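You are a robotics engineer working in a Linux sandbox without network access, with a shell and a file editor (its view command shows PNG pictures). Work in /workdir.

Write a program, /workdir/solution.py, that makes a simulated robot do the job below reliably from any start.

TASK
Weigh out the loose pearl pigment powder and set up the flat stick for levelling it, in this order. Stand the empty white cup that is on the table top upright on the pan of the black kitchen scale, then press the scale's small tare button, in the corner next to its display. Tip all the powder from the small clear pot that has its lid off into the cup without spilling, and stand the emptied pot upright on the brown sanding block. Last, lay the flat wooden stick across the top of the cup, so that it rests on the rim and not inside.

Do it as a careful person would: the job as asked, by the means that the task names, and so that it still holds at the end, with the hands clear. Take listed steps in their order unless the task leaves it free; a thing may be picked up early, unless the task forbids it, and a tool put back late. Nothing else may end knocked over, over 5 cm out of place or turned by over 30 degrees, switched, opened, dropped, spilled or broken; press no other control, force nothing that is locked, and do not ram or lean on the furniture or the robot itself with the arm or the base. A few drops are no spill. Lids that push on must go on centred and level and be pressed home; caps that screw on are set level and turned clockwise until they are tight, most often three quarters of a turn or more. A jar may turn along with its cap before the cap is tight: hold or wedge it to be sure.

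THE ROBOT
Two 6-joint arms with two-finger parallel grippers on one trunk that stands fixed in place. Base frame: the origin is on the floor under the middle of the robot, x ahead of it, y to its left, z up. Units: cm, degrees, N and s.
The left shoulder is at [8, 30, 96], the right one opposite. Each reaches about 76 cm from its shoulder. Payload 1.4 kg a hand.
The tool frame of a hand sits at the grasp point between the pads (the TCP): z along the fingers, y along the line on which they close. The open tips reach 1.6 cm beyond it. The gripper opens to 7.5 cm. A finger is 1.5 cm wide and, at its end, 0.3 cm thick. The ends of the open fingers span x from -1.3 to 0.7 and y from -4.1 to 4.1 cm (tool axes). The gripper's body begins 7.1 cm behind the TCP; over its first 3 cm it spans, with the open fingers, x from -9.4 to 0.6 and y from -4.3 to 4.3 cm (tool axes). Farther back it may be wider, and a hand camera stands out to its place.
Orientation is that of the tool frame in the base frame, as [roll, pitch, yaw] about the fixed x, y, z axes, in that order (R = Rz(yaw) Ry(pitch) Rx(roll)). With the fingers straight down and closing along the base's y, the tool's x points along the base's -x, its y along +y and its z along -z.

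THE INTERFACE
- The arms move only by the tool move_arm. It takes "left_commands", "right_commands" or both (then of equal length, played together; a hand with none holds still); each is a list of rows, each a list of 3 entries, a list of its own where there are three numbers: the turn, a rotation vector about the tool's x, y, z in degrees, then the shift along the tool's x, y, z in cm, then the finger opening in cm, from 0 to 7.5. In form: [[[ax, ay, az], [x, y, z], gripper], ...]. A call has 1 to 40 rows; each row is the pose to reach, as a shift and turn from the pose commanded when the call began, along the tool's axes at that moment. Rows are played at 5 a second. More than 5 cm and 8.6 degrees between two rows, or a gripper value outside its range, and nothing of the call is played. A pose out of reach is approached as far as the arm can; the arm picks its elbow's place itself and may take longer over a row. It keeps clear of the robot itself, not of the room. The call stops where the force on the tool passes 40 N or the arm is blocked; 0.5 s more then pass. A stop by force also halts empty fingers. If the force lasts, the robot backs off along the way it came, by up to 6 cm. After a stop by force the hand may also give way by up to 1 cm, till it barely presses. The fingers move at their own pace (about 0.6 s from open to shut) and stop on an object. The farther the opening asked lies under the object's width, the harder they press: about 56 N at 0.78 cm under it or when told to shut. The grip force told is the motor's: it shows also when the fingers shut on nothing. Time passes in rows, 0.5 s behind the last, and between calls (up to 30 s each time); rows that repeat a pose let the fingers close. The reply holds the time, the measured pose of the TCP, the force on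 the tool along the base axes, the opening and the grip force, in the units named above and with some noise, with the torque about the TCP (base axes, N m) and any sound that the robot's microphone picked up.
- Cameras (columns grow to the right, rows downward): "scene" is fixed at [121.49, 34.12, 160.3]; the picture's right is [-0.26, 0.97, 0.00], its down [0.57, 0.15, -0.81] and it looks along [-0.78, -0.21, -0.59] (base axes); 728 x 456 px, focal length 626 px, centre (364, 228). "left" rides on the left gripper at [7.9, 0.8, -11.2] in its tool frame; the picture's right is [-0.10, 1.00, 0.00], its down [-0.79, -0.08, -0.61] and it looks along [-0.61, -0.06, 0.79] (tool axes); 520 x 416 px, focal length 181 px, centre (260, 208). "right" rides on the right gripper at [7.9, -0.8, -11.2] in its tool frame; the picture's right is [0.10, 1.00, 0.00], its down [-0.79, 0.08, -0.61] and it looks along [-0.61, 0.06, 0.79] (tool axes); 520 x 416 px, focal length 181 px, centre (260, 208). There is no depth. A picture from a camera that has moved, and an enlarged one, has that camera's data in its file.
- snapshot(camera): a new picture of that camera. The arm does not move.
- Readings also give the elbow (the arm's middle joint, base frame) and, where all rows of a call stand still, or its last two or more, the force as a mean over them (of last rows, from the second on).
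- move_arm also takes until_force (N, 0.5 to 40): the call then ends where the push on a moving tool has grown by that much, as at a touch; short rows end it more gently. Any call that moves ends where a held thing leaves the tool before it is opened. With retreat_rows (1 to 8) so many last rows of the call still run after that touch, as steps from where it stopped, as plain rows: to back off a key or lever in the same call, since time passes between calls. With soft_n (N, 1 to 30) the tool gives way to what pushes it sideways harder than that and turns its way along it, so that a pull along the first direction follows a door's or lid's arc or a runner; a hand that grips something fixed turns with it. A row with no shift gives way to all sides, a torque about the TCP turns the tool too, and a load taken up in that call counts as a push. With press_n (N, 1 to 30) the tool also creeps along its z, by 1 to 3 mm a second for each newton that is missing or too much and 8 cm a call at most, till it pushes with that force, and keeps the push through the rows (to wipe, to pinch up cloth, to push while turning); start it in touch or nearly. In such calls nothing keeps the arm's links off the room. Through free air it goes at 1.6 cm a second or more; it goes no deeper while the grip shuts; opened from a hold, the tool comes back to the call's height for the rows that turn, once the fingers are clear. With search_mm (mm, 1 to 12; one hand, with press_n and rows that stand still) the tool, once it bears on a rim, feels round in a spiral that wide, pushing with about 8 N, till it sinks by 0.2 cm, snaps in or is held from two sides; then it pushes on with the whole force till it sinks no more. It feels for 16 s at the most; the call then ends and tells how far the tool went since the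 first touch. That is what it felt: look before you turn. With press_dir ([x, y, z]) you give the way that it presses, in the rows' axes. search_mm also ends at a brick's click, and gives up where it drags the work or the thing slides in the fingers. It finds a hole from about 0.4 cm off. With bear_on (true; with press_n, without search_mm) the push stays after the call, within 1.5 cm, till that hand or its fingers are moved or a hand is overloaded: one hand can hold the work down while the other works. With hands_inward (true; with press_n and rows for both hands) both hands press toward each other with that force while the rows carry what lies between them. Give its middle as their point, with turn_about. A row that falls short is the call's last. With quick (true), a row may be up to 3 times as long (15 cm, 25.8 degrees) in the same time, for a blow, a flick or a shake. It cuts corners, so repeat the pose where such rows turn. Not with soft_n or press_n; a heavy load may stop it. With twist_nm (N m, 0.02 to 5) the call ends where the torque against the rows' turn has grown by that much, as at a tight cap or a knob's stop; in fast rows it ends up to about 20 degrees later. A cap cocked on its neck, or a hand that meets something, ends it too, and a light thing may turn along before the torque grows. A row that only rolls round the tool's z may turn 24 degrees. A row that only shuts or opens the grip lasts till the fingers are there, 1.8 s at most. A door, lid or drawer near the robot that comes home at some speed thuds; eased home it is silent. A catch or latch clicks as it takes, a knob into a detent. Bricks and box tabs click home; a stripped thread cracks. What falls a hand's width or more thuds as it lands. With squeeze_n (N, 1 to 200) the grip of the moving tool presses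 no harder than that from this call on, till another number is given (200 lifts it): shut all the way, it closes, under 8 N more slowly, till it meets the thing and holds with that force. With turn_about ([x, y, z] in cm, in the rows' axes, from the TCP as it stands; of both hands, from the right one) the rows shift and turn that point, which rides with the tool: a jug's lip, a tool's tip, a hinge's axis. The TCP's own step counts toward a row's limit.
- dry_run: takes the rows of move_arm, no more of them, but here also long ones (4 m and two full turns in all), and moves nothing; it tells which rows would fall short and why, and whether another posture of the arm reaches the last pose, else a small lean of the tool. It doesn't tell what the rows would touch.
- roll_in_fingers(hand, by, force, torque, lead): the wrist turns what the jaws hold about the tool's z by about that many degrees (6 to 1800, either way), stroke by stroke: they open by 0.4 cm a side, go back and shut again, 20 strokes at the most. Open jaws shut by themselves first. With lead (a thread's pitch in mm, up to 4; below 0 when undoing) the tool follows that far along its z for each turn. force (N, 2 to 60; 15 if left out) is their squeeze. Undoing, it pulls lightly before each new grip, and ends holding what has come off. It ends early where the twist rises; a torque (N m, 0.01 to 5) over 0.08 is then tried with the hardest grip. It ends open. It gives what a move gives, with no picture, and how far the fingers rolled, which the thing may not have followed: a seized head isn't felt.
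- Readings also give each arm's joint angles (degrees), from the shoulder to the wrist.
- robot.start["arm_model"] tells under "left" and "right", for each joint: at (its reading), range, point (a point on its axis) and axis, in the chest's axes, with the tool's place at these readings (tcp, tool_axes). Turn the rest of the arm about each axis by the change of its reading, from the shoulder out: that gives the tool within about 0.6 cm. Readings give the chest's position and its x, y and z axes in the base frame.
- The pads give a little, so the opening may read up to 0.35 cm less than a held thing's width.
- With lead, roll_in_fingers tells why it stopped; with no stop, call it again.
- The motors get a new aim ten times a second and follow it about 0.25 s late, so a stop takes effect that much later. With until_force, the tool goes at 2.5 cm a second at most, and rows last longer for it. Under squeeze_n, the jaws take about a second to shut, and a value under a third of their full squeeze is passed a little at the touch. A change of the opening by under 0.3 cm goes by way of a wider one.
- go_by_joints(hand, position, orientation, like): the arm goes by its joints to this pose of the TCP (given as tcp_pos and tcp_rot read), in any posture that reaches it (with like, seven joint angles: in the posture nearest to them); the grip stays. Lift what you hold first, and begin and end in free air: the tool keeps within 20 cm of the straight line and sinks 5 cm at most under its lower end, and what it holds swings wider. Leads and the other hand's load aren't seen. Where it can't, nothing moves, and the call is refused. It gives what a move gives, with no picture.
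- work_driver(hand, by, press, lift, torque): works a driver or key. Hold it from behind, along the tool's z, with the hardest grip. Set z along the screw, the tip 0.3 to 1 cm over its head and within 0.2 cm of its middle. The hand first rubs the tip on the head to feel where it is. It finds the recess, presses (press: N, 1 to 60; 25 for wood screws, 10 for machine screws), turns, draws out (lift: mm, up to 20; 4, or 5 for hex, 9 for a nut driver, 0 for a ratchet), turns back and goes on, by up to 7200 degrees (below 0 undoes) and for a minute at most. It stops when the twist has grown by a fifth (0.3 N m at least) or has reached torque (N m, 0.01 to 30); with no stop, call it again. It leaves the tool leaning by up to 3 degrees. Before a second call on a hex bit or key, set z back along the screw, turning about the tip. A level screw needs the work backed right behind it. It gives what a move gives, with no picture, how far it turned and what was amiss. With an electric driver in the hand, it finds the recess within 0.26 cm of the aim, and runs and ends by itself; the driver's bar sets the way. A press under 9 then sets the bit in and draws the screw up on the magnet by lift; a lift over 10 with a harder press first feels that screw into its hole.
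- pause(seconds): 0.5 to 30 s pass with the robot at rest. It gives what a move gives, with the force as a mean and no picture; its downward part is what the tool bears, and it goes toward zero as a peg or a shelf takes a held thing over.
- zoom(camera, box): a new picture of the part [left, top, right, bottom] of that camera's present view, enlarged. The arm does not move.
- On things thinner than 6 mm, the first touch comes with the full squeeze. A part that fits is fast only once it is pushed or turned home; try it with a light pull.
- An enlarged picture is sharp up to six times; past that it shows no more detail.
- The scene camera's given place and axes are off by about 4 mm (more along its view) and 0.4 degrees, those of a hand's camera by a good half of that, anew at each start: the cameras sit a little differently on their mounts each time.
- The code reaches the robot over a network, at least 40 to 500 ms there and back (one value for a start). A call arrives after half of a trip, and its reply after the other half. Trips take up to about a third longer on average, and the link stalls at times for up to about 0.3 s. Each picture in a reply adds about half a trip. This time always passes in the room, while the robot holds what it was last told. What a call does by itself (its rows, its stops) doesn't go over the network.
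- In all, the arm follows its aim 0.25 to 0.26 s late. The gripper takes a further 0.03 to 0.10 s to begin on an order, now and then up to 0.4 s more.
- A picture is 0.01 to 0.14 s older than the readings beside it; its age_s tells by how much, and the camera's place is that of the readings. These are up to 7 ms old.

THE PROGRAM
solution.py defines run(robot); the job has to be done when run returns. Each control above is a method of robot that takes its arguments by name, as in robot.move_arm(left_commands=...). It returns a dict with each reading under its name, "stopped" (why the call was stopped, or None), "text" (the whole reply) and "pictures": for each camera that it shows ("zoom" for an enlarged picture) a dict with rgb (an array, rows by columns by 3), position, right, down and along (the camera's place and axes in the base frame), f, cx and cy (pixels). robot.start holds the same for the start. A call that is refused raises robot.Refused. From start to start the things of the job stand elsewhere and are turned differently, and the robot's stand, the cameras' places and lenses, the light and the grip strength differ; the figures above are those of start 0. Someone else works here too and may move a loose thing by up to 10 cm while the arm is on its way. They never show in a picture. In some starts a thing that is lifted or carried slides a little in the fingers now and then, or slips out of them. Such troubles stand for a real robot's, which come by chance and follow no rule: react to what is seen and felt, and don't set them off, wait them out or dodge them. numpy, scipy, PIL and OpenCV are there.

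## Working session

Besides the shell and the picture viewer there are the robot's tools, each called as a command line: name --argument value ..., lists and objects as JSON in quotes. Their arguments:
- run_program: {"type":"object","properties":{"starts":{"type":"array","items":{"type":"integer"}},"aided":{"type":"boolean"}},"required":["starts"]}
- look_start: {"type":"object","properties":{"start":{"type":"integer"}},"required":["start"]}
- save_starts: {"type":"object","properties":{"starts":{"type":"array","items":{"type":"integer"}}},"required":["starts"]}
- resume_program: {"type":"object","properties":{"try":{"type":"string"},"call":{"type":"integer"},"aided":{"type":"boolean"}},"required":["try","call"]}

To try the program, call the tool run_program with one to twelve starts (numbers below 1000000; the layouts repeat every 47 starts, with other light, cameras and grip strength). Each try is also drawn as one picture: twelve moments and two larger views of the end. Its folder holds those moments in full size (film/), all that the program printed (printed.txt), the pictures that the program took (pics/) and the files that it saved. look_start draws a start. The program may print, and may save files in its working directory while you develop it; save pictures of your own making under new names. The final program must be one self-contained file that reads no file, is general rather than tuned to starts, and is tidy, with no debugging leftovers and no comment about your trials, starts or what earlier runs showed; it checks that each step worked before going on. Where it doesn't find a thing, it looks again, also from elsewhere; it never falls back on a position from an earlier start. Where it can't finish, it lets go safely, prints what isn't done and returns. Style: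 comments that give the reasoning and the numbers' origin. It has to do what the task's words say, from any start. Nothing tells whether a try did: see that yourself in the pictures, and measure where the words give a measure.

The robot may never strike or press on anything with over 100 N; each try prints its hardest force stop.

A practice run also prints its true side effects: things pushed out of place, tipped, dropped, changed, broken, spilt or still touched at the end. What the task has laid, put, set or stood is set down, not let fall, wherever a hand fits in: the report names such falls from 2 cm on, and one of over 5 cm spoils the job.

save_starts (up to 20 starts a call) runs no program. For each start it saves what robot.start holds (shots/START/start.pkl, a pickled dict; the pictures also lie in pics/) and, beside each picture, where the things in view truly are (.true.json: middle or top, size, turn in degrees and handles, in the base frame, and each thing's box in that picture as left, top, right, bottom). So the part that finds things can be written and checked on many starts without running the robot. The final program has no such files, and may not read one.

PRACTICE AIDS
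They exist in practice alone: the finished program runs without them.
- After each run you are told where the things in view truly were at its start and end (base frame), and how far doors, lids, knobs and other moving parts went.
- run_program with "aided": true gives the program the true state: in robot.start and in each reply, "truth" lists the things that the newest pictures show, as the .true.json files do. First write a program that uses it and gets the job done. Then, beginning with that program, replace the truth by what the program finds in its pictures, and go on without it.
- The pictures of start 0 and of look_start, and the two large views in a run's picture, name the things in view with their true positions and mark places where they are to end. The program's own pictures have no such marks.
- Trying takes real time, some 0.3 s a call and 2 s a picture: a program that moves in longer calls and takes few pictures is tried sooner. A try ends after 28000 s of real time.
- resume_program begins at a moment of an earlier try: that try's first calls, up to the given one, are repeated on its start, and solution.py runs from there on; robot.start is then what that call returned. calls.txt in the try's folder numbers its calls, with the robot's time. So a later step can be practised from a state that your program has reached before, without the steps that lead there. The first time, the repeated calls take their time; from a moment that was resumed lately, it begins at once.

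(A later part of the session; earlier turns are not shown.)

```bash
cd /workdir; cat dev/parts/90_job.py
```

```text
PARK = np.array([75.0, -25, 95, 70, 90, 0])
MIDDLE = np.array([55.0, 0, BENCH])


class Eyes:
    """Keeps `things`, the last seen pose of everything on the bench."""

    def __init__(self, robot, arms):
        self.robot, self.arms, self.things = robot, arms, {}
        self.cal = Calibration(arms)
        self.size = np.array(robot.start["pictures"]["scene"]["rgb"].shape[1::-1] * 2)

    def others(self, name=None):
        return [thing for key, thing in self.things.items() if key != name]

    def zoom(self, box):
        return self.robot.zoom(camera="scene", box=[float(b) for b in box])["pictures"]["zoom"]

    def scene_view(self, picture):
        return View(picture, lambda given: given @ self.cal.scene)

    def whole(self):
        return self.scene_view(mosaic([self.zoom(self.size * [i, j, i + 1, j + 1] / 2) for j in (0, 1) for i in (0, 1)]))

    def close_up(self, point, radius):
        whole = self.scene_view(self.robot.start["pictures"]["scene"])
        pixel, depth = whole.project(point)
        half = radius * whole.lens[0, 0] / depth
        pixel = pixel.clip(0, self.size[:2])
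        return self.scene_view(self.zoom(np.clip(np.r_[pixel - half, pixel + half], 0, self.size)))

    def hand_view(self, arm, learn=True):
        picture = self.robot.snapshot(camera=arm.side)["pictures"][arm.side]
        seat = np.linalg.inv(arm.forward(arm.q))
        view = View(picture, lambda given: arm.now @ seat @ given @ arm.mount)
        self.veil([view])
        if learn and self.cal.add(arm, view) and self.cal.count(arm) >= 3:
            self.cal.solve()
            view.frame = arm.now @ seat @ view.given @ arm.mount
        return view

    def views(self, point, arm=None, learn=True, radius=16):
        """The hand's picture comes first, since it may improve the scene camera's calibration too."""
        return ([self.hand_view(arm, learn)] if arm else []) + [self.close_up(point, radius)]

    def veil(self, views, name=None):
        """Mark what the arms, and the things but the named one, hide in these views."""
        solids = [apply(thing.frame, thing.solid()) for thing in self.others(name)]
        bodies = [arm.body() for arm in self.arms] + [(points, np.full(len(points), 0.7)) for points in solids]
        for view in views:
            view.cover(*(np.concatenate(part) for part in zip(*bodies)))

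    def seek(self, name, views, centre=MIDDLE, radius=75):
        """Search these views for a thing that stands; True if it is there."""
        kind, old = name.split()[0], self.things.get(name)
        self.veil(views, name)
        found = search(kind, centre, radius, views, self.others(name))
        note("seek", name, [(t.foot, round(float(t.score), 2)) for t in found[:1]], [round(float(t.score), 2) for t in found])
        if not found or found[0].score < ENOUGH[kind]:
            return False
        self.things[name] = found[0].turned_like(old) if old else found[0]
        return True

    def look(self, name, views):
        """Look within 12 cm of where a thing was. True: seen; None: its place is hidden; False: gone."""
        old = self.things[name]
        if self.seek(name, views, old.foot, 12):
            return True
        return None if likeness(old.kind, old.frame[None], views)[1][0] < 0.45 else False

    def in_hand(self, name, expected, views):
        """The pose of a held thing, which may have slid from the expected one; None if it does not show there."""
        kind = self.things[name].kind
        self.veil(views, name)
        spread = {"cup": [3, 3, 0, 0.4, 0.4, 0.4], "pot": [2, 2, 0, 0.3, 0.3, 0.3], "stick": [0, 1, 3, 0.5, 0.5, 0.1]}[kind]
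        thing = refine(kind, expected, views, spread)
        note("in hand", name, thing.foot, (np.linalg.inv(expected) @ thing.frame)[:3, 3], turn_of(np.linalg.inv(expected) @ thing.frame), round(float(thing.score), 2))
        return thing if thing.score > ENOUGH[kind] else None


class Job:
    def __init__(self, robot):
        self.arms = [Arm(robot, side) for side in ("left", "right")]
        self.eyes = Eyes(robot, self.arms)
        self.things, self.others = self.eyes.things, self.eyes.others
        self.arm = self.name = self.grip = self.way = self.home = None

    def parked(self, arm):
        return PARK * [arm.out * arm.axes[0, 2], 1, 1, 1, 1, 1]

    def park(self, arms):
        for arm in arms:
            if abs(arm.q - self.parked(arm)).max() > 10:
                arm.play(route(arm, arm.true_pose(self.parked(arm)), self.others()))

    def travel(self, arm, goal):
        self.park([other for other in self.arms if other is not arm])
        if not arm.play(route(arm, goal, self.others())):
            raise Trouble("the %s arm was stopped on its way" % arm.side)

    def wake(self):
        play({arm: arm.readings_for(line(arm.now, shifted(arm.now, max(0.0, 101 - arm.now[2, 3]) * UP), 2.5)) for arm in self.arms})
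        folded = {arm: np.r_[arm.q[0], PARK[1:]] for arm in self.arms}
        play({arm: thinned(arm, np.r_[np.linspace(arm.q, q, 30), np.linspace(q, self.parked(arm), 30)]) for arm, q in folded.items()})

    def overhead(self, arm, places):
        """Hand pictures from above the bench."""
        middle = bearing(self.things["scale"].foot - arm.base) * 0.8 if "scale" in self.things else -20 * arm.out
        for swing, distance, yaw, roll in places:
            goals = (arm.polar(middle + swing, distance, 113, pitch, yaw, roll) for pitch in range(10, 90, 5))
            self.travel(arm, next(goal for goal in goals if arm.ease(goal) > 1.2))
            yield self.eyes.hand_view(arm)

    def prepare(self):
        self.wake()
        whole = self.eyes.whole()
        for name in ("tin 1", "tin 2", "cup", "scale", "stick", "block", "lid", "pot"):
            self.eyes.seek(name, [whole])
        self.eyes.veil([whole])
        self.eyes.cal.map = BenchMap(whole)
        for arm in self.arms:
            list(self.overhead(arm, [(0, 36, 0, 0), (-12, 44, -30, -70), (-10, 60, 0, -85), (-8, 38, -35, 20),
                                     (10, 38, 35, -20), (12, 44, 30, 70), (0, 60, 0, 85)]))
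            if self.eyes.cal.count(arm) < 3:
                raise Trouble("the %s hand's camera cannot be matched to the bench" % arm.side)
        self.park(self.arms)
        whole.frame = whole.given @ self.eyes.cal.scene
        for name, thing in list(self.things.items()):
            self.eyes.seek(name, [whole], thing.foot, 3)
        for name in ("cup", "scale", "stick", "block", "pot"):
            if name not in self.things:
                self.find(name)

    def find(self, name):
        """Look all over the bench with the arms out of the way, then from above with each hand."""
        self.park(self.arms)
        if name in self.things and self.eyes.look(name, self.eyes.views(self.things[name].top)):
            return
        if self.eyes.seek(name, [self.eyes.whole()]):
            return
        for arm in self.arms:
            for view in self.overhead(arm, [(0, 36, 0, 0), (0, 58, 0, 0), (30 * arm.out, 48, 0, 0)]):
                if self.eyes.seek(name, [view], arm.now[:3, 3], 35):
                    return
        raise Trouble("the %s is nowhere to be seen" % name)

    def see(self, name, arm=None):
        if not self.eyes.look(name, self.eyes.views(self.things[name].top, arm, learn=False)):
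            self.find(name)
        return self.things[name]

    def still_there(self, name, views, within):
        """Whether a thing is within that many cm of where it was; finds it again if not."""
        old = self.things[name]
        if self.eyes.look(name, views) is False:
            if self.name:
                raise Trouble("the %s is gone from its place" % name)
            return None
        return self.things[name].shift_from(old) < within

    def take(self, name, grip, then):
        """Pick a thing up and lift it a little."""
        for _ in range(6):
            arm, self.things[name], way = plan_take(self.arms, self.things[name], grip, self.others(name), then)
            if abs(arm.gap - grip.opening) > 0.3:
                arm.fingers(grip.opening, 2)
            self.travel(arm, self.things[name].frame @ way[-1])
            there = self.still_there(name, self.eyes.views(self.things[name].top, arm), 1.5)
            if there:
                arm.go(*(self.things[name].frame @ way[:0:-1]))
                arm.go(self.things[name].frame @ way[0], step=0.5, within=0.2)
                there = self.still_there(name, self.eyes.views(self.things[name].top, arm, learn=False), 0.6)
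                if there and self.lift(arm, name, grip, way):
                    return
                self.withdraw(arm, grip, arm.now @ np.linalg.inv(way[0]) @ way)
            if not there:
                self.see(name)
        raise Trouble("the %s could not be picked up" % name)

    def lift(self, arm, name, grip, way):
        """Shut the fingers and lift; True if the thing came along."""
        thing = self.things[name]
        arm.fingers(0, 5, grip.squeeze, 3)
        note("gap", arm.gap)
        hold = np.linalg.inv(thing.frame) @ arm.now
        if arm.go(shifted(arm.now, 2 * UP), step=0.6) and grip.held[0] < arm.gap < grip.held[1]:
            self.arm, self.name, self.grip, self.home = arm, name, grip, thing.foot
            self.way = shifted(hold, (way - way[0])[:, :3, 3])
            views = self.eyes.views(thing.top, arm, learn=False)
            seen = self.feel(views)
            left = likeness(thing.kind, thing.frame[None], views)[0][0]
            note("left behind", left)
            if left < max(ENOUGH[thing.kind], seen):
                return True
        self.name, self.things[name] = None, thing
        arm.go(thing.frame @ way[0], step=0.6)
        return False

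    def feel(self, views):
        """Update the pose of the held thing and the grip on it; returns how well it shows."""
        expected = Thing(self.things[self.name].kind, self.arm.now @ np.linalg.inv(self.way[0]), -1)
        thing = self.things[self.name] = self.eyes.in_hand(self.name, expected.frame, views) or expected
        self.way = shifted(np.linalg.inv(thing.frame) @ self.arm.now, (self.way - self.way[0])[:, :3, 3])
        return thing.score

    def carry(self, poses):
        done = self.arm.follow(poses)
        self.things[self.name] = Thing(self.things[self.name].kind, self.arm.now @ np.linalg.inv(self.way[0]))
        if not done or not self.grip.held[0] < self.arm.gap < self.grip.held[1]:
            raise Lost()

    def withdraw(self, arm, grip, poses):
        if arm.grip != grip.opening:
            arm.fingers(grip.opening, 2, steps=4)
        arm.go(*poses[1:], step=0.8)

    def put(self, spot, target=None):
        """Stand the held thing on `spot()`, a place that belongs to the thing named `target`."""
        arm, name = self.arm, self.name
        for _ in range(4):
            carry = plan_put(arm, self.things[name], self.way, self.grip.opening, spot(), self.others(name))[1]
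            if carry is None:
                raise Trouble("no clear way to bring the %s there" % name)
            self.carry(carry)
            views = self.eyes.views((spot() + self.things[name].top) / 2, arm, radius=18)
            self.feel(views)
            if target is None or self.still_there(target, views, 1.5):
                break
        thing = Thing(self.things[name].kind, pose(about(2, self.things[name].yaw), spot()))
        poses = thing.frame @ shifted(self.way, 0.2 * UP)
        self.carry(line(arm.now, shifted(poses[0], 1.2 * UP)))
        arm.settle(shifted(poses[0], 1.2 * UP), 0.4)
        self.carry(line(arm.now, poses[0], 0.35))
        arm.settle(poses[0], 0.3)
        self.name, self.things[name] = None, thing
        self.withdraw(arm, self.grip, poses)

    def recover(self):
        """After a slip: open, rise clear and find the thing again."""
        name, self.name = self.name, None
        self.arm.fingers(self.grip.opening, 2)
        self.withdraw(self.arm, self.grip, self.arm.now @ np.linalg.inv(self.way[0]) @ self.way)
        del self.things[name]
        self.find(name)

    def bring(self, name, target, point, done):
        """Move a thing to a point of another one, until `done(thing, target)` shows."""
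        grip = Grip(name)

        def spot():
            return self.things[target].at(point)

        def then(arm, thing, way):
            return plan_put(arm, thing, way, grip.opening, spot(), self.others(name))[0]

        for _ in range(4):
            try:
                self.take(name, grip, then)
                self.put(spot, target)
                self.see(name, self.arm)
            except Lost:
                self.recover()
            if done(self.things[name], self.things[target]):
                return
        raise Trouble("the %s does not stay on the %s" % (name, target))

    def place_cup(self):
        self.bring("cup", "scale", PAN, cup_on_pan)

    def tare(self):
        for depth in (0.6, 0.8, 1.0, 1.2):
            around = [thing for thing in self.others("scale")]
            button = self.things["scale"].at(BUTTON)
            arm, way = plan_press(self.arms, button, around)
            if arm.grip:
                arm.fingers(0, 4, 10)
            self.travel(arm, way[-1])
            there = self.still_there("scale", self.eyes.views(self.things["scale"].top, arm), 1.5)
            if there is None:
                self.find("scale")
            if not there:
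                continue
            way = shifted(way, self.things["scale"].at(BUTTON) - button)
            arm.go(way[1], step=0.8, within=0.2)
            arm.go(shifted(way[0], -depth * UP), step=0.3)
            clicked = "click" in arm.reply["text"]
            note("pressed", (arm.now - way[0])[:3, 3], clicked)
            arm.go(way[-1])
            if clicked or "click" in arm.reply["text"]:
                return
        raise Trouble("the tare button gave no click")

    def pour(self):
        def plan(arm, thing, way):
            cost, poses, _ = plan_pour(arm, way[0], self.things["cup"], self.others("pot"))
            if np.isinf(cost):
                return cost, None, None
            more, carry = plan_carry(arm, thing, way[0], shifted(poses[0] @ np.linalg.inv(way[0]), -1.8 * UP), self.others("pot"))
            return cost + more, carry, poses

        for _ in range(3):
            try:
                self.take("pot", Grip("pour"), lambda *given: plan(*given)[0])
                for attempt in range(4):
                    _, carry, poses = plan(self.arm, self.things["pot"], self.way)
                    if carry is None:
                        raise Trouble("no clear way to tip the pot over the cup")
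                    if attempt and there:
                        break
                    self.carry(carry)
                    views = self.eyes.views(self.things["cup"].top, self.arm)
                    self.feel(views)
                    there = self.still_there("cup", views, 1.5)
                self.carry(line(self.arm.now, poses[0]))
                self.carry(np.concatenate([blend(a, b, 3) for a, b in zip(poses, poses[1:])]))
                note("tipped", len(poses) * 10 - 10, (self.arm.now - poses[-1])[:3, 3])
                self.eyes.views(self.things["cup"].top, self.arm, False, 11)
                self.carry(poses[[-2, -3, -2, -1, -1] * 3])
                self.eyes.views(self.things["cup"].top, self.arm, False, 11)
                self.carry(poses[::-1])
                self.put(lambda: self.home)
                self.see("pot", self.arm)
                return
            except Lost:
                self.recover()
        raise Trouble("the pot could not be emptied")

    def place_pot(self):
        self.bring("pot", "block", (0, 0, SIZES["block"][2]), pot_on_block)

    def place_stick(self):
        self.bring("stick", "cup", (0, 0, SIZES["cup"][2]), stick_on_rim)


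def cup_on_pan(cup, scale):
    return np.linalg.norm(cup.foot - scale.at(PAN)) < 3.5


def pot_on_block(pot, block):
    return (abs((pot.foot - block.top) @ block.frame[:3, :3]) < (3.5, 1.5, 0.5)).all()


def stick_on_rim(stick, cup):
    return (abs((cup.top - stick.foot) @ stick.frame[:3, :3]) < (3.5, 2.0, 0.5)).all()


def run(robot):
    job = Job(robot)
    job.prepare()
    job.place_cup()
    job.tare()
    job.pour()
    job.place_pot()
    job.place_stick()
    job.park(job.arms)
    for name in ("cup", "pot", "stick"):
        job.see(name)
```

```bash
cd /workdir; cat dev/parts/10_geo.py dev/parts/20_arm.py dev/parts/25_view.py
```

```text
import cv2
import numpy as np
from scipy.optimize import least_squares
from scipy.spatial.transform import Rotation

BENCH = 90.0
FAR = 87.0
UP = np.array([0.0, 0.0, 1.0])


class Trouble(Exception):
    """A step that cannot be finished."""


class Lost(Exception):
    """The thing is no longer in the fingers."""


def turn(vector):
    """Rotation matrices of rotation vectors in degrees (one or many)."""
    vector = np.asarray(vector, float)
    flat = Rotation.from_rotvec(vector.reshape(-1, 3), degrees=True).as_matrix()
    return flat.reshape(vector.shape + (3,))


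def about(axis, angle):
    """Rotation matrices about the coordinate axis 0, 1 or 2."""
    return turn(np.multiply.outer(angle, np.eye(3)[axis]))


def turn_of(matrix):
    """Rotation vectors, in degrees, of rotation matrices or poses."""
    return Rotation.from_matrix(matrix[..., :3, :3]).as_rotvec(degrees=True)


def pose(rotation=np.eye(3), place=(0, 0, 0)):
    place = np.asarray(place, float)
    out = np.zeros(np.broadcast_shapes(rotation.shape[:-2], place.shape[:-1]) + (4, 4))
    out[..., :3, :3], out[..., :3, 3], out[..., 3, 3] = rotation, place, 1
    return out


def shifted(frame, by):
    return pose(place=by) @ frame


def apply(frame, points):
    """Points (m, 3) of a frame, or of many frames, in the outer axes."""
    return np.asarray(points, float) @ np.swapaxes(frame[..., :3, :3], -1, -2) + frame[..., None, :3, 3]


def heading(angle):
    angle = np.radians(angle)
    return np.stack([np.cos(angle), np.sin(angle), 0 * angle], -1)


def bearing(vector):
    return np.degrees(np.arctan2(vector[..., 1], vector[..., 0]))


def wrap(angle):
    return (angle + 180) % 360 - 180


def grid(*axes):
    return np.stack(np.meshgrid(*axes, indexing="ij"), -1).reshape(-1, len(axes)).astype(float)


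def pointing(yaw, pitch, roll=0.0):
    """Tool axes with the fingers `pitch` degrees from straight down, towards `yaw`."""
    return about(2, yaw) @ about(1, 180 - pitch) @ about(2, roll)


def blend(a, b, n):
    """n poses along the straight line from a (left out) to b."""
    t = np.arange(1, n + 1)[:, None] / n
    return pose(a[:3, :3] @ turn(t * turn_of(np.linalg.inv(a) @ b)), a[:3, 3] + t * (b - a)[:3, 3])


def line(a, b, step=1.0):
    """The straight way from a to b in steps of `step` cm (or three times as many degrees)."""
    size = max(np.linalg.norm((b - a)[:3, 3]), np.linalg.norm(turn_of(np.linalg.inv(a) @ b)) / 3)
    return blend(a, b, int(size / step) + 1)


JOINTS = [0, 1, 3, 4, 5, 6]
SLACK = np.array([0.25, 0.55, 0.45, 0.25, 0.3, 0.3])


def hand_balls(gap):
    """The hand as balls (x, y, z, radius) in the tool frame."""
    balls = []
    for z, back, thick in [(1.3, -0.6, 0.5), (0.5, -1.2, 0.6), (-0.5, -2.0, 0.9), (-2, -3.2, 1.6),
                           (-3.8, -5.3, 2.4), (-5.8, -9.2, 3.0)]:
        r = thick / 2
        for x in np.linspace(0.7 - r, back + r, int((0.7 - back) / (1.6 * r + 0.3)) + 1):
            balls += [(x, side * (gap / 2 + r), z, r) for side in (-1, 1)]
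    balls += [(x, y, -8.4, 1.7) for x in (-0.9, -4.4, -7.9) for y in (-3, 0, 3)]
    balls += [(-4.4, 0, z, 3.1) for z in (-11, -14, -17)]
    balls += [(x, 0, -12.2, 1.0) for x in (0, 2, 4, 6)]
    balls += [(8.6, y, -12.1, 1.8) for y in (-0.8, 0.8)]
    return np.array(balls)


class Arm:
    def __init__(self, robot, side):
        self.robot, self.side, self.reply = robot, side, robot.start
        self.out = 1 if side == "left" else -1
        self.grip, self.slack = 7.5, np.zeros(6)
        self.offset, self.sag = np.zeros(6), np.zeros(6)
        model, chest = robot.start["arm_model"][side], np.array(robot.start["chest position"])
        self.low, self.high = np.array(model["range"])[JOINTS].T
        self.zero = np.array(model["at"])[JOINTS]
        self.points = np.array(model["point"])[JOINTS] + chest
        self.axes = np.array(model["axis"])[JOINTS]
        tool = pose(Rotation.from_matrix(np.transpose(model["tool_axes"])).as_matrix(), model["tcp"] + chest)
        upright = np.array([0, 0, 0, 0, 90.0, 0])
        links = self.links(upright)
        self.tool = links[-1] @ tool
        self.points = np.array([apply(f, [p])[0] for f, p in zip(links, self.points)])
        self.axes = np.round([f[:3, :3] @ a for f, a in zip(links, self.axes)])
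        self.zero = upright
        self.base = self.points[0]
        self.wrist = np.array([self.points[5, 0], self.base[1], self.points[4, 2]])

    def links(self, q):
        frame, out = np.eye(4), []
        for j, (point, axis) in enumerate(zip(self.points, self.axes)):
            rotation = turn(np.multiply.outer(q[..., j] - self.zero[j], axis))
            frame = frame @ pose(rotation, point - rotation @ point)
            out.append(frame)
        return out

    def forward(self, q):
        return self.links(q)[-1] @ self.tool

    def inverse(self, frame):
        hand = frame @ np.linalg.inv(self.tool)
        wrist = apply(hand, [self.wrist])[..., 0, :] - self.base
        swing = bearing(wrist)
        lean, yaw, roll = Rotation.from_matrix(about(2, -swing) @ hand[..., :3, :3]).as_euler("YXZ").T
        chain = np.diff(np.vstack([self.points[:4], self.wrist]), axis=0)
        foot, upper, fore, last = chain[:, 2] + 1j * chain[:, 0]
        w = wrist[..., 2] + 1j * np.hypot(wrist[..., 0], wrist[..., 1]) - foot - last * np.exp(1j * lean)
        cosine = (abs(w) ** 2 - abs(upper) ** 2 - abs(fore) ** 2) / (2 * abs(upper * fore))
        elbow = np.arccos(np.clip(cosine, -1, 1)) - np.angle(fore / upper)
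        shoulder = np.angle(w / (upper + fore * np.exp(1j * elbow)))
        q = np.degrees(np.stack([np.radians(swing) * self.axes[0, 2], shoulder, elbow, lean - shoulder - elbow,
                                 yaw * self.axes[4, 0], roll * self.axes[5, 2]], -1))
        q[..., 3] = wrap(q[..., 3])
        return q + self.zero, abs(upper) + abs(fore) - abs(w)

    def levers(self, q):
        links = self.links(q)
        centre = apply(links[-1] @ self.tool, [(-4.4, 0, -10)])[..., 0, :]
        return np.stack([(np.cross(centre - apply(f, [p])[..., 0, :], -UP) * (f[..., :3, :3] @ a)).sum(-1)
                         for f, p, a in zip(links, self.points, self.axes)], -1)

    def true_pose(self, q):
        return self.forward(q + self.offset + self.sag * self.levers(q))

    def readings_for(self, frames):
        q = self.inverse(frames)[0] - self.offset
        return q - self.sag * self.levers(q)

    def ease(self, frames):
        """Room left to the reach, in cm; 3 degrees to a joint's end count as 1 cm."""
        q, spare = self.inverse(frames)
        q = q - self.offset
        return np.minimum(spare, (np.minimum(q - self.low, self.high - q).min(-1) - 2) / 3)

    def balls(self, frames, gap):
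        """Hand, wrist and forearm at these tool poses, as (centres, radii)."""
        links = self.links(self.inverse(frames)[0])
        elbow, knuckle = self.points[2], self.points[3]
        hand = hand_balls(gap)
        parts = [apply(frames, hand[:, :3]),
                 apply(links[2], elbow + np.outer([0, 0.25, 0.5, 0.75, 1], knuckle - elbow)),
                 apply(links[3], [self.points[4] + (-1.5, 0, 0), self.points[4] + (-0.5, 0, -4.5)])]
        return np.concatenate(parts, -2), np.r_[hand[:, 3], [4.0] * 5, 3.7, 3.7]

    def body(self):
        """The whole arm as it stands, as balls a little larger than life."""
        centres, radii = self.balls(self.now, self.gap)
        elbow = centres[-7]
        limbs = np.concatenate([np.linspace(self.base, elbow, 10), np.linspace(elbow, centres[-3], 10)])
        return np.concatenate([centres, limbs]), np.r_[radii + 0.35, [5.0] * 20]

    @property
    def q(self):
        rotation = Rotation.from_euler("xyz", self.reply[self.side + "_tcp_rot"], degrees=True).as_matrix()
        read = self.inverse(pose(rotation, self.reply[self.side + "_tcp_pos"]))[0]
        joints = np.array(self.reply[self.side + "_joint angles"])[JOINTS]
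        return read if abs(read - joints).max() < 0.3 else joints

    @property
    def now(self):
        return self.true_pose(self.q)

    @property
    def gap(self):
        return self.reply[self.side + "_finger_gap"]

    def rows(self, joints):
        """The present aim and the rows to command for these joint readings."""
        here = self.q
        rows = [self.forward(here + self.slack)]
        for q in joints:
            self.slack = np.clip(self.slack + q - here, -SLACK, SLACK)
            rows.extend(line(rows[-1], self.forward(q + self.slack), 2.7))
            here = q
        return np.array(rows)

    def play(self, joints, **options):
        return play({self: joints}, **options)

    def follow(self, frames, **options):
        return self.play(self.readings_for(np.asarray(frames)), **options)

    def go(self, *goals, step=1.0, within=None):
        """Along straight lines through these poses; `within` (cm) has the last one corrected that finely."""
        done = self.follow(np.concatenate([line(a, b, step) for a, b in zip((self.now,) + goals, goals)]))
        return done and (within is None or self.settle(goals[-1], within))

    def settle(self, goal, within=0.15):
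        for k in range(3):
            note("  settle", k, (self.now - goal)[:3, 3])
            if np.linalg.norm((self.now - goal)[:3, 3]) < within:
                break
            if not self.follow([goal]):
                return False
        return True

    def fingers(self, opening, rows=5, squeeze=200, steps=1):
        openings = list(np.linspace(self.gap, opening, steps + 1)[1:].clip(0, 7.5)) + [opening] * rows
        self.grip = opening
        commands = [[[0, 0, 0], [0, 0, 0], float(g)] for g in openings]
        self.reply = self.robot.move_arm(**{self.side + "_commands": commands}, squeeze_n=squeeze)
        return self.gap

    def polar(self, swing, distance, height, pitch, yaw=0, roll=0):
        place = self.base + distance * heading(swing)
        place[2] = height
        return pose(pointing(swing + yaw, pitch, roll), place)



def play(moves, **options):
    """Play joint readings on one arm or on both; False if the robot stopped short."""
    rows = {arm: arm.rows(joints) for arm, joints in moves.items()}
    count = max(len(r) for r in rows.values())
    for k in range(1, count, 40):
        commands = {}
        for arm, r in rows.items():
            steps = r[np.minimum(np.arange(k - 1, min(k + 40, count)), len(r) - 1)]
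            steps = np.linalg.inv(steps[0]) @ steps[1:]
            commands[arm.side + "_commands"] = [[turn_of(s).tolist(), s[:3, 3].tolist(), float(arm.grip)] for s in steps]
        reply = arm.robot.move_arm(**commands, **options)
        for arm in moves:
            arm.reply = reply
            arm.slack = arm.slack * (not reply["stopped"])
        if reply["stopped"]:
            note("stopped", reply["stopped"])
            return False
    return True


class View:
    """A picture with the best known pose of its camera (x right, y down, z along)."""

    def __init__(self, picture, correct=lambda given: given):
        self.shape = picture["rgb"].shape[:2]
        axes = np.transpose([picture[k] for k in ("right", "down", "along")])
        self.given = pose(Rotation.from_matrix(axes).as_matrix(), picture["position"])
        self.frame = correct(self.given)
        self.lens = np.array([[picture["f"], 0, picture["cx"] - 0.5], [0, picture["f"], picture["cy"] - 0.5], [0, 0, 1]])
        rgb = np.float32(picture["rgb"])
        sample = rgb[::4, ::4].reshape(-1, 3)
        palest = sample[sample[:, 2] >= np.percentile(sample[:, 2], 85)]
        self.colour = rgb / np.median(palest, axis=0).clip(20)
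        self.rgb = np.uint8((200 * self.colour).clip(0, 255))
        self.depth = np.full(self.shape, 1e3, np.float32)
        self.maps = {}

    @property
    def eye(self):
        return self.frame[:3, 3]

    @property
    def hidden(self):
        return self.depth < 1e3

    def project(self, points, frame=None):
        frame = self.frame if frame is None else frame
        p = (points - frame[:3, 3]) @ (frame[:3, :3] @ self.lens.T)
        depth = np.maximum(p[..., 2], 0.5)
        return np.where(p[..., 2:] > 0.5, p[..., :2] / depth[..., None], -1e4), depth

    def rays(self, pixels):
        pixels = np.asarray(pixels, float)
        return np.concatenate([pixels, np.ones_like(pixels[..., :1])], -1) @ (self.frame[:3, :3] @ np.linalg.inv(self.lens)).T

    def on_level(self, pixels, z):
        rays = self.rays(pixels)
        return self.eye + rays * ((z - self.eye[2]) / rays[..., 2:])

    def homography(self, corner, cell):
        """From the pixels of a plan (rows along x, columns along y) to the picture."""
        plan = np.column_stack([(0, cell, 0), (cell, 0, 0), corner - self.eye])
        return self.lens @ self.frame[:3, :3].T @ plan

    def plan(self, image, corner, cell, shape, border=cv2.BORDER_CONSTANT):
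        return cv2.warpPerspective(image, self.homography(corner, cell), shape[::-1],
                                   flags=cv2.INTER_LINEAR | cv2.WARP_INVERSE_MAP, borderMode=border)

    def cover(self, points, radii):
        """Note that these balls, and no others, hide what lies behind them."""
        pixels, depths = self.project(points)
        self.depth = np.full(self.shape, 1e3, np.float32)
        for k in np.argsort(-depths):
            if depths[k] > radii[k] + 0.5 and abs(pixels[k]).max() < 5e3:
                size = int(self.lens[0, 0] * radii[k] / depths[k])
                cv2.circle(self.depth, pixels[k].astype(int).tolist(), size, depths[k] + 0.8, -1)

    def edges(self, blur):
        """Edge directions as unit vectors at twice their angle, so that light and dark sides count alike."""
        if blur not in self.maps:
            sigma = max(0.7, blur / 4)
            smooth = [cv2.GaussianBlur(np.sqrt(self.colour), (0, 0), s) for s in (sigma, 3 * sigma + 1)]
            square, soft = (((cv2.Sobel(s, -1, 0, 1) - 1j * cv2.Sobel(s, -1, 1, 0)) ** 2).sum(2) for s in smooth)
            power = abs(square)
            sharp = (power - 1.5 * abs(soft)).clip(0)
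            grain = 3 * np.percentile(power[::3, ::3], 35) + 0.002
            unit = square / (power + 1e-9) * sharp / (0.7 * sharp + 0.3 * cv2.dilate(sharp, np.ones((3, 3))) + grain)
            field = cv2.GaussianBlur(np.float32(np.dstack([unit.real, unit.imag])), (0, 0), blur) * blur ** 0.7
            self.maps[blur] = field / np.linalg.norm(field, axis=2, keepdims=True).clip(1)
        return self.maps[blur]

    def paint(self, name, per_cm):
        """How far, from 0 to 1, each pixel has the named colour."""
        size = 2 * int(0.3 * per_cm + 1) + 1 if name == "line" else 0
        if (name, size) not in self.maps:
            red, _, blue = np.moveaxis(cv2.GaussianBlur(self.colour, (0, 0), 0.8), 2, 0) + 0.02
            warmth, light = 1 - blue / red, np.maximum(red, blue)
            if name == "line":
                terms = [(0.95 - light / cv2.morphologyEx(light, cv2.MORPH_CLOSE, np.ones((size, size)))) / 0.25, (0.6 - light) / 0.15]
            else:
                terms = {"dark": [(0.55 - light) / 0.2, (0.45 - warmth) / 0.15],
                         "pale": [(light - 0.25) / 0.15, (0.22 - abs(warmth)) / 0.08],
                         "warm": [(light - 0.25) / 0.1, (warmth - 0.1) / 0.1]}[name]
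            self.maps[name, size] = np.float32(np.prod(np.clip(terms, 0, 1), axis=0))
        return self.maps[name, size]

    def sees(self, points):
        """The pixels of these points, and whether they are in the picture and not hidden."""
        pixels, depth = self.project(points)
        pixels = np.float32(pixels)
        return pixels, cv2.remap(self.depth, pixels, None, cv2.INTER_NEAREST) > depth


def mosaic(tiles):
    """One picture of the four quarter zooms (by rows); each has its own exposure, evened out at the seams."""
    def joined(a, b):
        return np.hstack([a, b * np.median((a[:, -1] + 1.0) / (b[:, 0] + 1.0))])

    rows = [joined(a["rgb"], b["rgb"]).swapaxes(0, 1) for a, b in (tiles[:2], tiles[2:])]
    return dict(tiles[0], rgb=joined(*rows).swapaxes(0, 1))
```

```bash
cd /workdir; cat dev/parts/35_things.py dev/parts/40_plan.py dev/parts/42_pour.py
```

```text
SIZES = {"cup": (4.4, 4.4, 9.5), "pot": (2.8, 2.8, 4.4), "tin": (5.4, 5.4, 11.8), "lid": (2.75, 2.75, 1.1),
         "block": (5.5, 3.1, 3.0), "stick": (10.0, 1.25, 0.2), "scale": (11.0, 8.5, 1.8)}
ROUND = ("cup", "pot", "tin", "lid")
TAPER = {"cup": 0.155}
PAN, BUTTON = (1.8, 0, 1.8), (-8.6, -5.5, 2.1)
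RESTS_ON = {"cup": ("scale",), "pot": ("tin", "block", "scale"), "stick": ("tin", "cup", "scale", "block")}
ENOUGH = {"cup": 0.22, "pot": 0.03, "tin": 0.2, "lid": 0.25, "block": 0.25, "stick": 0.22, "scale": 0.17}


class Thing:
    def __init__(self, kind, frame, score=1.0):
        self.kind, self.frame, self.score = kind, frame, score
        self.size = SIZES[kind]

    def at(self, point):
        return apply(self.frame, [point])[0]

    @property
    def foot(self):
        return self.frame[:3, 3]

    @property
    def top(self):
        return self.at(self.size[2] * UP)

    @property
    def yaw(self):
        return bearing(self.frame[:3, 0])

    def turned_like(self, other):
        """The same thing with its axes, as far as its symmetry allows, along those of another."""
        by = other.yaw - self.yaw
        return Thing(self.kind, self.frame @ pose(about(2, by if self.kind in ROUND else 180 * round(by / 180))), self.score)

    def shift_from(self, other):
        """How far its ends lie from another's."""
        return max(np.linalg.norm(self.at((x, 0, 0)) - other.at((x, 0, 0))) for x in (-self.size[0], self.size[0]))

    def distance(self, points):
        local = (points - self.foot) @ self.frame[:3, :3]
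        length, width, height = self.size
        if self.kind in ROUND:
            taper = TAPER.get(self.kind, 0) * np.clip(height - local[..., 2], 0, height)
            side = np.hypot(local[..., 0], local[..., 1]) - length + taper
        else:
            x, y = abs(local[..., 0]) - length, abs(local[..., 1]) - width
            side = np.hypot(x.clip(0), y.clip(0)) + np.maximum(x, y).clip(max=0)
        rise = abs(local[..., 2] - height / 2) - height / 2
        return np.hypot(side.clip(0), rise.clip(0)) + np.maximum(side, rise).clip(max=0)

    def solid(self, step=1.0):
        """Points all through the thing, about `step` apart, in its own frame."""
        length, width, height = self.size
        points = grid(*[np.linspace(a, b, int((b - a) / step) + 2) for a, b in ((-length, length), (-width, width), (0, height))])
        return points[self.distance(apply(self.frame, points)) < 0.2 * step]


def strokes(points):
    """The pieces (..., n, 2, 3) of a line through the points."""
    return np.stack([points[..., :-1, :], points[..., 1:, :]], -2)


def rounded(length, width, corner, z, n, centre=(0, 0)):
    """A rectangle with round corners, as n strokes of one length."""
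    angle = np.arange(2.5, 360, 5)
    line = corner * heading(angle) + np.sign(heading(angle)) * (length - corner, width - corner, 0) + (*centre, z)
    line = np.vstack([line, line[:1]])
    run = np.r_[0, np.linalg.norm(np.diff(line, axis=0), axis=1).cumsum()]
    return strokes(np.transpose([np.interp(np.linspace(0, run[-1], n + 1), run, c) for c in line.T]))


def looks(kind, eyes):
    """What a thing shows to cameras at these places of its frame: its edges, and (colour, share, points)."""
    length, width, height = SIZES[kind]
    taper = TAPER.get(kind, 0)
    facing, away, above = bearing(eyes)[:, None], np.hypot(eyes[:, :1], eyes[:, 1:2]), eyes[:, 2:]

    def wall(radius, z, across, whole=False):
        """Points of a round wall; `across` runs from -1 to 1 between its two outlines."""
        half = np.degrees(np.arccos(np.clip((radius + taper * (above - z)) / away, -0.9, 0.9)))
        angle = facing + across * np.where(whole & (above > z), 180, half)
        return np.asarray(radius)[..., None] * heading(angle) + np.asarray(z)[..., None] * UP

    def ring(radius, z, n, whole=False, span=(-1, 1)):
        return strokes(wall(radius, z, np.linspace(*span, n + 1), whole))

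    def sides(low, high, n):
        radius, z = np.linspace(low, high, n + 1).T
        return np.concatenate([strokes(wall(radius, z, side)) for side in (-1, 1)], 1)

    def border(by, z, n):
        return rounded(length + by, width + by, width / 2, z, n)[:, 0]

    if kind == "cup":
        across, z = grid(np.linspace(-0.7, 0.7, 5), [2, 4, 6, 8.5]).T
        edges = [ring(4.28, 9.42, 36, True), ring(3.8, 6.15, 10), ring(2.85, 0.1, 8), sides((2.9, 0.4), (3.65, 5.8), 5), sides((3.85, 6.4), (4.15, 9.1), 3)]
        paints = [("pale", 0.4, wall(2.8 + taper * z, z, across)), ("pale", 0.3, wall(3.6, 9.0, np.linspace(-1, 1, 16), True))]
    elif kind == "pot":
        edges = [ring(2.65, 3.22, 28, True), ring(2.45, 4.4, 12, True, (0.5, 1.5)), ring(2.55, 0.05, 6), sides((2.78, 0.7), (2.78, 2.4), 3)]
        band = wall(2.65, 3.22, np.linspace(-1, 1, 30), True)
        paints = [("dark", 0.4, band), ("line", 0.4, band)]
    elif kind == "tin":
        edges = [ring(5.3, 11.8, 28, True), ring(5.35, 0.2, 14), sides((5.3, 1), (5.3, 11), 7)]
        paints = [("warm", 0.5, wall(5.3, 10.5, np.linspace(-0.8, 0.8, 12))), ("warm", -0.5, wall(5.3, 5, np.linspace(-0.8, 0.8, 6)))]
    elif kind == "lid":
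        edges = [ring(2.7, 1.1, 20, True), ring(2.75, 0, 10)]
        paints = [("dark", 0.5, rounded(1.8, 1.8, 1.8, 1.1, 8)[:, 0]), ("dark", -0.5, rounded(4, 4, 4, 0.5, 12)[:, 0])]
    elif kind == "block":
        edges = [rounded(length, width, 0.3, height, 44)]
        paints = [("warm", 0.7, grid(np.linspace(-4.8, 4.8, 5), [-2.4, 0, 2.4], [height])), ("warm", -0.7, border(3.0, 1.5, 16))]
    elif kind == "stick":
        edges = [rounded(length, width, width, 0.1, 60)]
        paints = [("warm", 0.7, grid(np.linspace(-9.2, 9.2, 9), [-0.6, 0.6], [0.1])), ("warm", -0.4, border(0.9, 0.1, 20))]
    else:
        edges = [rounded(length, width, 2.0, height, 48), rounded(1.22, 3.02, 0.01, height, 24, (-8.5, 0)),
                 rounded(0.85, 0.85, 0.85, 2.05, 10, BUTTON[:2])]
        paints = [("dark", 0.6, grid(np.linspace(-10, 10, 5), np.linspace(-7.5, 7.5, 4), [height])), ("dark", -0.6, border(2.5, 0.9, 20)),
                  ("pale", 0.2, grid([-8.5], [-2.4, 2.4], [height]))]
    return np.concatenate(edges, -3), paints


def likeness(kind, frames, views, coarse=0.1):
    """(How well the views show such a thing at each pose, how much of it is in sight); `coarse` is the misfit allowed."""
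    sums, counts = 0, 0
    for view in views:
        eyes = ((view.eye - frames[:, :3, 3])[:, None] @ frames[:, :3, :3])[:, 0]
        distance = np.linalg.norm(eyes, axis=1)
        per_cm = view.lens[0, 0] / np.median(distance)
        edges, paints = looks(kind, eyes)
        ends = apply(frames, edges.reshape(edges.shape[:-3] + (-1, 3)))
        pixels, seen = view.sees((ends[:, 0::2] + ends[:, 1::2]) / 2)
        along = view.project(ends)[0] @ (1, 1j)
        along = (along[:, 1::2] - along[:, 0::2]) ** 2
        field = cv2.remap(view.edges(2.0 ** np.clip(round(np.log2(coarse * per_cm)), 0, 3)), pixels, None, cv2.INTER_LINEAR)
        terms = [((field[..., 0] * along.real + field[..., 1] * along.imag) / (abs(along) + 1e-9), seen)]
        for name, share, points in paints:
            pixels, seen = view.sees(apply(frames, points))
            terms.append((share * (cv2.remap(view.paint(name, per_cm), pixels, None, cv2.INTER_LINEAR) - (share > 0)), seen))
        weight = 1.0 if kind in ROUND else np.clip((eyes[:, 2] - SIZES[kind][2]) / distance / 0.15 - 1, 0, 1)
        sums = sums + weight * np.array([(value * seen).mean(1) for value, seen in terms])
        counts = counts + weight * np.array([seen.mean(1) for _, seen in terms])
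    score = (sums / np.maximum(counts, 0.05)).sum(0) * np.minimum(1, counts[0] / 0.5)
    return score - 0.3 * np.clip(1 - counts[0] / 0.25, 0, 1), counts[0]


def refine(kind, frame, views, spread):
    """The best pose near this one; `spread` is the doubt about its turn and place, in its own axes."""
    random, mean, sigma = np.random.default_rng(0), np.zeros(6), np.ones(6)
    spread = np.array(spread, float)
    reach = spread * np.r_[np.radians(SIZES[kind])[[2, 2, 0]], 1, 1, 1]
    for _ in range(9):
        trials = (mean + sigma * random.normal(size=(40 * np.count_nonzero(spread), 6))) * (spread > 0)
        frames = frame @ pose(turn((trials * spread)[:, :3]), (trials * spread)[:, 3:])
        scores = likeness(kind, frames, views, 0.5 * (sigma * reach).max())[0] - 0.003 * (trials ** 2).sum(1)
        best = trials[np.argsort(-scores)[:len(trials) // 8]]
        mean, sigma = best.mean(0), 0.25 * sigma + 0.75 * best.std(0)
    frame = frame @ nudge(mean * spread)
    return Thing(kind, frame, likeness(kind, frame[None], views)[0][0])


def search(kind, centre, radius, views, others):
    """The likeliest poses, best first, of a thing that stands within `radius` of a place."""
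    step, turn_step, span = {"scale": (1.2, 8, 88), "block": (1.0, 15, 90), "stick": (0.8, 6, 90), "pot": (0.3, 0, 0)}.get(kind, (0.5, 0, 0))
    feet = grid(*[np.arange(-radius, radius + step, step)] * 2, [0])
    feet = feet[np.linalg.norm(feet, axis=1) <= radius] + (*centre[:2], BENCH)
    feet = feet[(feet[:, 0] > 28) & (feet[:, 0] < 88)]
    for other in sorted(others, key=lambda thing: thing.top[2]):
        inside = other.distance(feet * (1, 1, 0) + (other.top[2] - 0.05) * UP)
        if other.kind in RESTS_ON.get(kind, ()):
            feet[inside < 0, 2] = other.top[2]
        elif other.kind != "stick" and kind not in RESTS_ON.get(other.kind, ()):
            feet = feet[(inside > SIZES[kind][1] - 1) | (feet[:, 2] > other.top[2])]
    frames = pose(about(2, np.arange(-span, span + 1, turn_step or 1)), feet[:, None]).reshape(-1, 4, 4)
    if not len(frames):
        return []
    scores = np.concatenate([likeness(kind, part, views, 0.35 * step)[0] for part in np.array_split(frames, len(frames) // 2000 + 1)])
    found = []
    for _ in range(6):
        best = frames[scores.argmax()]
        found.append(refine(kind, best, views, [0, 0, turn_step / 2, step / 2, step / 2, 0]))
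        scores[(np.linalg.norm(frames[:, :3, 3] - best[:3, 3], axis=1) < 3 * step) & (abs(frames[:, :3, 0] @ best[:3, 0]) > 0.9)] = -9
    return sorted(found, key=lambda thing: -thing.score)

def clearance(points, radii, things, bench=True, weight=1.0):
    """Least distance, for each set of balls, to the things and the bench."""
    least = np.minimum(points[..., 2] - BENCH if bench else 99, FAR - points[..., 0])
    for thing in things:
        least = np.minimum(least, thing.distance(points))
    return ((least - radii) * weight).min(-1)


def rate(arm, frames, gap, things):
    """(room in the reach, clearance) of tool poses of any leading shape."""
    flat = frames.reshape(-1, 4, 4)
    ease, clear = arm.ease(flat), np.full(len(flat), -9.0)
    if (ease > 0).any():
        points, radii = arm.balls(flat[ease > 0], gap)
        clear[ease > 0] = clearance(points, radii, things, weight=np.where(radii < 0.5, 2.2, 1))
    return ease.reshape(frames.shape[:-2]), clear.reshape(frames.shape[:-2])


def cost_of(arm, ways, gap, things, want=2.0, need=0.4):
    """Cost of each way (n, m, 4, 4): infinite if out of reach or too tight."""
    ease, clear = (a.min(-1) for a in rate(arm, ways, gap, things))
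    cost = 3 * np.clip(1 - ease, 0, 1) ** 2 + 10 * np.clip((want - clear) / (want - need), 0, 1) ** 2
    return np.where((ease > 0.1) & (clear > need), cost, np.inf)


def route(arm, goal, things):
    """Joint readings that take the empty hand to a pose clear of everything."""
    start, end = arm.q, arm.readings_for(goal)
    random = np.random.default_rng(0)
    middle = start + np.multiply.outer([1 / 3, 2 / 3], end - start)
    t = np.linspace(0, 1, 13)[1:, None]
    ends = clearance(*arm.balls(arm.true_pose(np.array([start, end])), arm.grip), things)
    best = None
    for spread in (0, 8, 16, 30):
        vias = (middle + spread * random.normal(size=(120 if spread else 1, 2, 6))).clip(arm.low + 4, arm.high - 4)
        vias[..., 2] = vias[..., 2].clip(min(22, start[2], end[2]))
        keys = np.concatenate([np.broadcast_to(start, (len(vias), 1, 6)), vias, np.broadcast_to(end, (len(vias), 1, 6))], 1)
        ways = (keys[:, :-1, None] + t * np.diff(keys, axis=1)[:, :, None]).reshape(len(vias), -1, 6)
        frames = arm.true_pose(ways.reshape(-1, 6))
        clear = clearance(*arm.balls(frames, arm.grip), things).reshape(len(vias), -1)
        places = frames[:, :3, 3].reshape(len(vias), -1, 3)
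        from_start = np.linalg.norm(places - arm.now[:3, 3], axis=2)
        to_end = np.linalg.norm(places - goal[:3, 3], axis=2)
        wanted = np.minimum(3.5, np.minimum(ends[0] + 0.15 * from_start, ends[1] + 0.15 * to_end))
        lack = (wanted - clear).clip(0).max(1)
        cost = 100 * lack + np.linalg.norm(np.diff(keys, axis=1), axis=2).sum(1) / 3
        k = cost.argmin()
        if best is None or cost[k] < best[0]:
            best = cost[k], lack[k], clear[k].min(), ways[k]
        if best[1] < 0.3:
            break
    note("route", arm.side, np.array(best[:3]), ends)
    if best[2] < min(0.8, ends.min() - 0.2):
        raise Trouble("no clear way for the %s arm" % arm.side)
    return thinned(arm, best[3])


def thinned(arm, joints):
    """Drop the joint steps that are much shorter than a row."""
    frames, keep, last = arm.forward(joints), [], arm.forward(arm.q)
    for k, frame in enumerate(frames):
        if len(line(last, frame, 1.5)) > 1 or k == len(frames) - 1:
            keep.append(k)
            last = frame
    return joints[keep]


class Grip:
    """Ways of holding a thing. `ways` are tool poses in its frame, from the grip back to a stand-off."""

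    def __init__(self, use):
        if use == "cup":
            side, pitch = grid([-1, 1], np.arange(30, 81, 2.5)).T
            holds = pose(about(0, -side * 6) @ pointing(0 * pitch, pitch),
                         np.stack([0 * side, 4.1 * side, 9.5 - np.interp(pitch, [45, 70], [1.3, 0.7])], 1))
            away = np.multiply.outer([0, 1.5, 3, 4.5], (-0.4, 0, 1))
            self.cost, self.opening, self.squeeze, self.held = pitch / 4, 3.0, 20, (0.15, 1.2)
        elif use == "pour":
            pitch = np.array([90.0, 82, 75])
            holds = pose(pointing(0 * pitch, pitch), (-0.4, 0, 1.8))
            away = np.array([(0, 0, 0), (-2, 0, 0.5), (-4, 0, 1.5), (-6, 0, 3)])
            self.cost, self.opening, self.squeeze, self.held = 0 * pitch, 7.5, 25, (4.3, 6.0)
        elif use == "pot":
            pitch = np.arange(30, 66, 2.5)
            holds = pose(pointing(0 * pitch, pitch), (-0.5, 0, 2.3))
            away = np.multiply.outer([0, 1.5, 3, 4.5], (-0.7, 0, 1))
            self.cost, self.opening, self.squeeze, self.held = abs(pitch - 50) / 10, 7.5, 25, (4.3, 6.0)
        else:
            yaw, roll = grid(np.arange(-90, 91, 15), [-90, 90]).T
            holds = pose(pointing(yaw, 90 + 0 * yaw, roll), (-8.3, 0, 0.3))
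            away = np.array([0, -1.5, -3.5, -5.5])[:, None] * heading(yaw)[:, None] + np.multiply.outer([0, 0, 0.3, 2], UP)
            self.cost, self.opening, self.squeeze, self.held = abs(yaw) / 90, 3.0, 20, (-1, 0.6)
        self.ways = shifted(holds[:, None], away)


def plan_carry(arm, thing, hold, goal, things):
    """(cost, tool poses) that lift a held thing, swing it round the arm's base and bring it down to `goal`."""
    plans = [(np.inf, None)]
    a, b = thing.frame @ hold, goal @ hold
    floor = max([BENCH] + [t.top[2] for t in things if t.distance(thing.foot * (1, 1, 0) + t.top[2] * UP) < 1])
    for rise in (1.8, 4, 7, 10, 14):
        level = max(floor, goal[2, 3]) + rise
        tops = [shifted(a, (level - thing.foot[2]) * UP), shifted(b, (level - goal[2, 3]) * UP)]
        swings = [bearing(top[:3, 3] - arm.base) for top in tops]
        n = int(np.linalg.norm((b - a)[:3, 3]) / 1.5 + np.linalg.norm(turn_of(np.linalg.inv(a) @ b)) / 6) + 2
        unswung = [pose(about(2, -swing)) @ shifted(top, -arm.base) for top, swing in zip(tops, swings)]
        over = pose(about(2, np.linspace(*swings, n + 1)[1:]), arm.base) @ blend(*unswung, n)
        way = np.concatenate([line(a, tops[0]), over, line(tops[1], shifted(b, 1.5 * UP))])
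        cost = cost_of(arm, way[None], 2 * thing.size[1] * (thing.kind == "pot"), things)[0]
        if np.isfinite(cost):
            clear = clearance(apply(way @ np.linalg.inv(hold), thing.solid(1.5)), 0, things, bench=False)
            wanted = np.minimum(1.3, 0.4 * np.linalg.norm(way[:, None, :3, 3] - [a[:3, 3], b[:3, 3]], axis=2).min(1))
            plans.append((cost + rise / 2 + 20 * (wanted - clear).clip(0).max() if clear.min() > -0.2 else np.inf,
                          np.concatenate([line(a, tops[0]), over])))
    return min(plans, key=lambda plan: plan[0])


def plan_put(arm, thing, way, opening, spot, things):
    """(cost, carry, tool poses from the release back) to stand a held thing upright on a spot."""
    yaws = np.arange(-180, 180, 10) + thing.yaw
    goals = pose(about(2, yaws), spot)
    puts = goals[:, None] @ way
    costs = cost_of(arm, puts, opening, things) + abs(yaws - thing.yaw) / 90
    plans = [(np.inf, None, None)]
    for k in np.argsort(costs)[:min(4, np.isfinite(costs).sum())]:
        cost, carry = plan_carry(arm, thing, way[0], goals[k], things)
        plans.append((costs[k] + cost, carry, puts[k]))
    return min(plans, key=lambda plan: plan[0])


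def plan_take(arms, thing, grip, things, then):
    """(arm, the thing's turn, way): the grip that is cheapest together with what follows, `then(arm, thing, way)`."""
    plans = []
    for arm in arms:
        if thing.kind in ROUND:
            yaws = np.arange(-70, 71, 10) + bearing(thing.foot - arm.base)
        else:
            yaws = np.array([0, 180]) + thing.yaw
        frames = pose(about(2, yaws), thing.foot)
        picks = frames[:, None, None] @ grip.ways
        costs = cost_of(arm, picks, grip.opening, things) + grip.cost + np.linalg.norm(thing.foot - arm.base) / 15
        costs += abs(wrap(bearing(picks[..., 0, :3, 2]) - bearing(thing.foot - arm.base))) / 90
        for j, way in enumerate(grip.ways):
            i = costs[:, j].argmin()
            if np.isfinite(costs[i, j]):
                turned = Thing(thing.kind, frames[i])
                plans.append((costs[i, j] + then(arm, turned, way), arm, turned, way))
    return cheapest(plans, "no arm can both take the %s and bring it where it is to go" % thing.kind)


def cheapest(plans, complaint):
    plans = [p for p in plans if np.isfinite(p[0])]
    if not plans:
        raise Trouble(complaint)
    best = min(plans, key=lambda p: p[0])
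    note("plan", best[0], best[1].side, "of", len(plans))
    return best[1:]


def plan_press(arms, button, things):
    plans = []
    for arm in arms:
        yaw, pitch = grid(np.arange(-90, 91, 10) + bearing(button - arm.base), np.arange(0, 46, 5)).T
        axes = pointing(yaw, pitch)
        tips = pose(axes, button - axes @ np.array([0.2, 0, 1.6]))
        ways = shifted(tips[:, None], np.multiply.outer([0, 1, 2.5, 4], UP))
        cost = cost_of(arm, ways, 0.0, things, want=1.7, need=1.0)
        cost = cost + abs(pitch - 10) / 10 + abs(yaw - bearing(button - arm.base)) / 60
        plans.append((cost.min(), arm, ways[cost.argmin()]))
    return cheapest(plans, "no arm can reach the tare button")

MOUTH = 2.45


def tipped(cup, tilt, side, yaw, height):
    """Pot poses with the lowest point of the lip `height` over the cup's rim."""
    axes = about(2, yaw) @ turn(tilt[..., None] * heading(side + 90))
    lip = (axes @ (MOUTH * heading(side) + SIZES["pot"][2] * UP)[..., None])[..., 0]
    short = np.interp(tilt, [110, 180], [0.7, MOUTH])
    height = np.maximum(height, 1.8 + 4.4 * np.cos(np.radians(tilt)))
    spout = cup.top + height[..., None] * UP - short[..., None] * heading(yaw + side)
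    return pose(axes, spout - lip), spout


def plan_pour(arm, hold, cup, things):
    """(cost, tool poses, tilts) from upright beside the cup to as near upside down as the arm can."""
    tilts, sides = np.arange(0, 171, 10.0), np.arange(-105, 106, 15.0)
    yaws = np.arange(-120, 121, 10.0) + bearing(cup.foot - arm.base)
    cells = grid(tilts, sides, yaws)
    cost, heights = np.full(len(cells), np.inf), np.zeros(len(cells))
    for height in (2.0, 3.0, 4.0, 5.0, 6.5):
        todo = np.flatnonzero(cost > 0.25 * height)
        pots, spouts = tipped(cup, *cells[todo].T, height)
        ease = arm.ease(pots @ hold)
        todo, pots, spouts, ease = (a[ease > 0.3] for a in (todo, pots, spouts, ease))
        if not len(todo):
            continue
        points, radii = arm.balls(pots @ hold, 5.4)
        clear = clearance(points, radii, things)
        offset = points - spouts[:, None]
        stream = (np.hypot(np.hypot(offset[..., 0], offset[..., 1]), offset[..., 2].clip(0) * 3) - radii).min(1)
        flowing = cells[todo, 0] >= 70
        here = (0.25 * height + 2 * np.clip(2 - clear, 0, 2) ** 2 + np.clip(1 - ease, 0, 1)
                + flowing * 2 * np.clip(2.0 - stream, 0, 2) ** 2)
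        here[(clear < 1.0) | (flowing & (stream < 1.0))] = np.inf
        better = here < cost[todo]
        cost[todo[better]], heights[todo[better]] = here[better], height
    cost = cost.reshape(len(tilts), len(sides), len(yaws))
    moves = grid([-1, 0, 1], [-2, -1, 0, 1, 2]).astype(int)
    totals, came = [cost[0]], []
    for layer in cost[1:]:
        padded = np.pad(totals[-1], 2, constant_values=np.inf)
        options = np.array([padded[2 + i:2 + i + len(sides), 2 + j:2 + j + len(yaws)] + 0.3 * i * i + 0.15 * j * j for i, j in moves])
        totals.append(layer + options.min(0))
        came.append(options.argmin(0))
    worth = [total.min() - 0.5 * tilt for total, tilt in zip(totals, tilts)]
    last = int(np.argmin(worth))
    if tilts[last] < 120 or np.isinf(worth[last]):
        return np.inf, None, None
    chain = [np.array(np.unravel_index(totals[last].argmin(), totals[last].shape))]
    for options in came[:last][::-1]:
        chain.append(chain[-1] + moves[options[tuple(chain[-1])]])
    index = np.ravel_multi_index((np.arange(last + 1), *np.transpose(chain[::-1])), cost.shape)
    return worth[last], tipped(cup, *cells[index].T, heights[index])[0] @ hold, np.c_[cells[index], heights[index]]
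```

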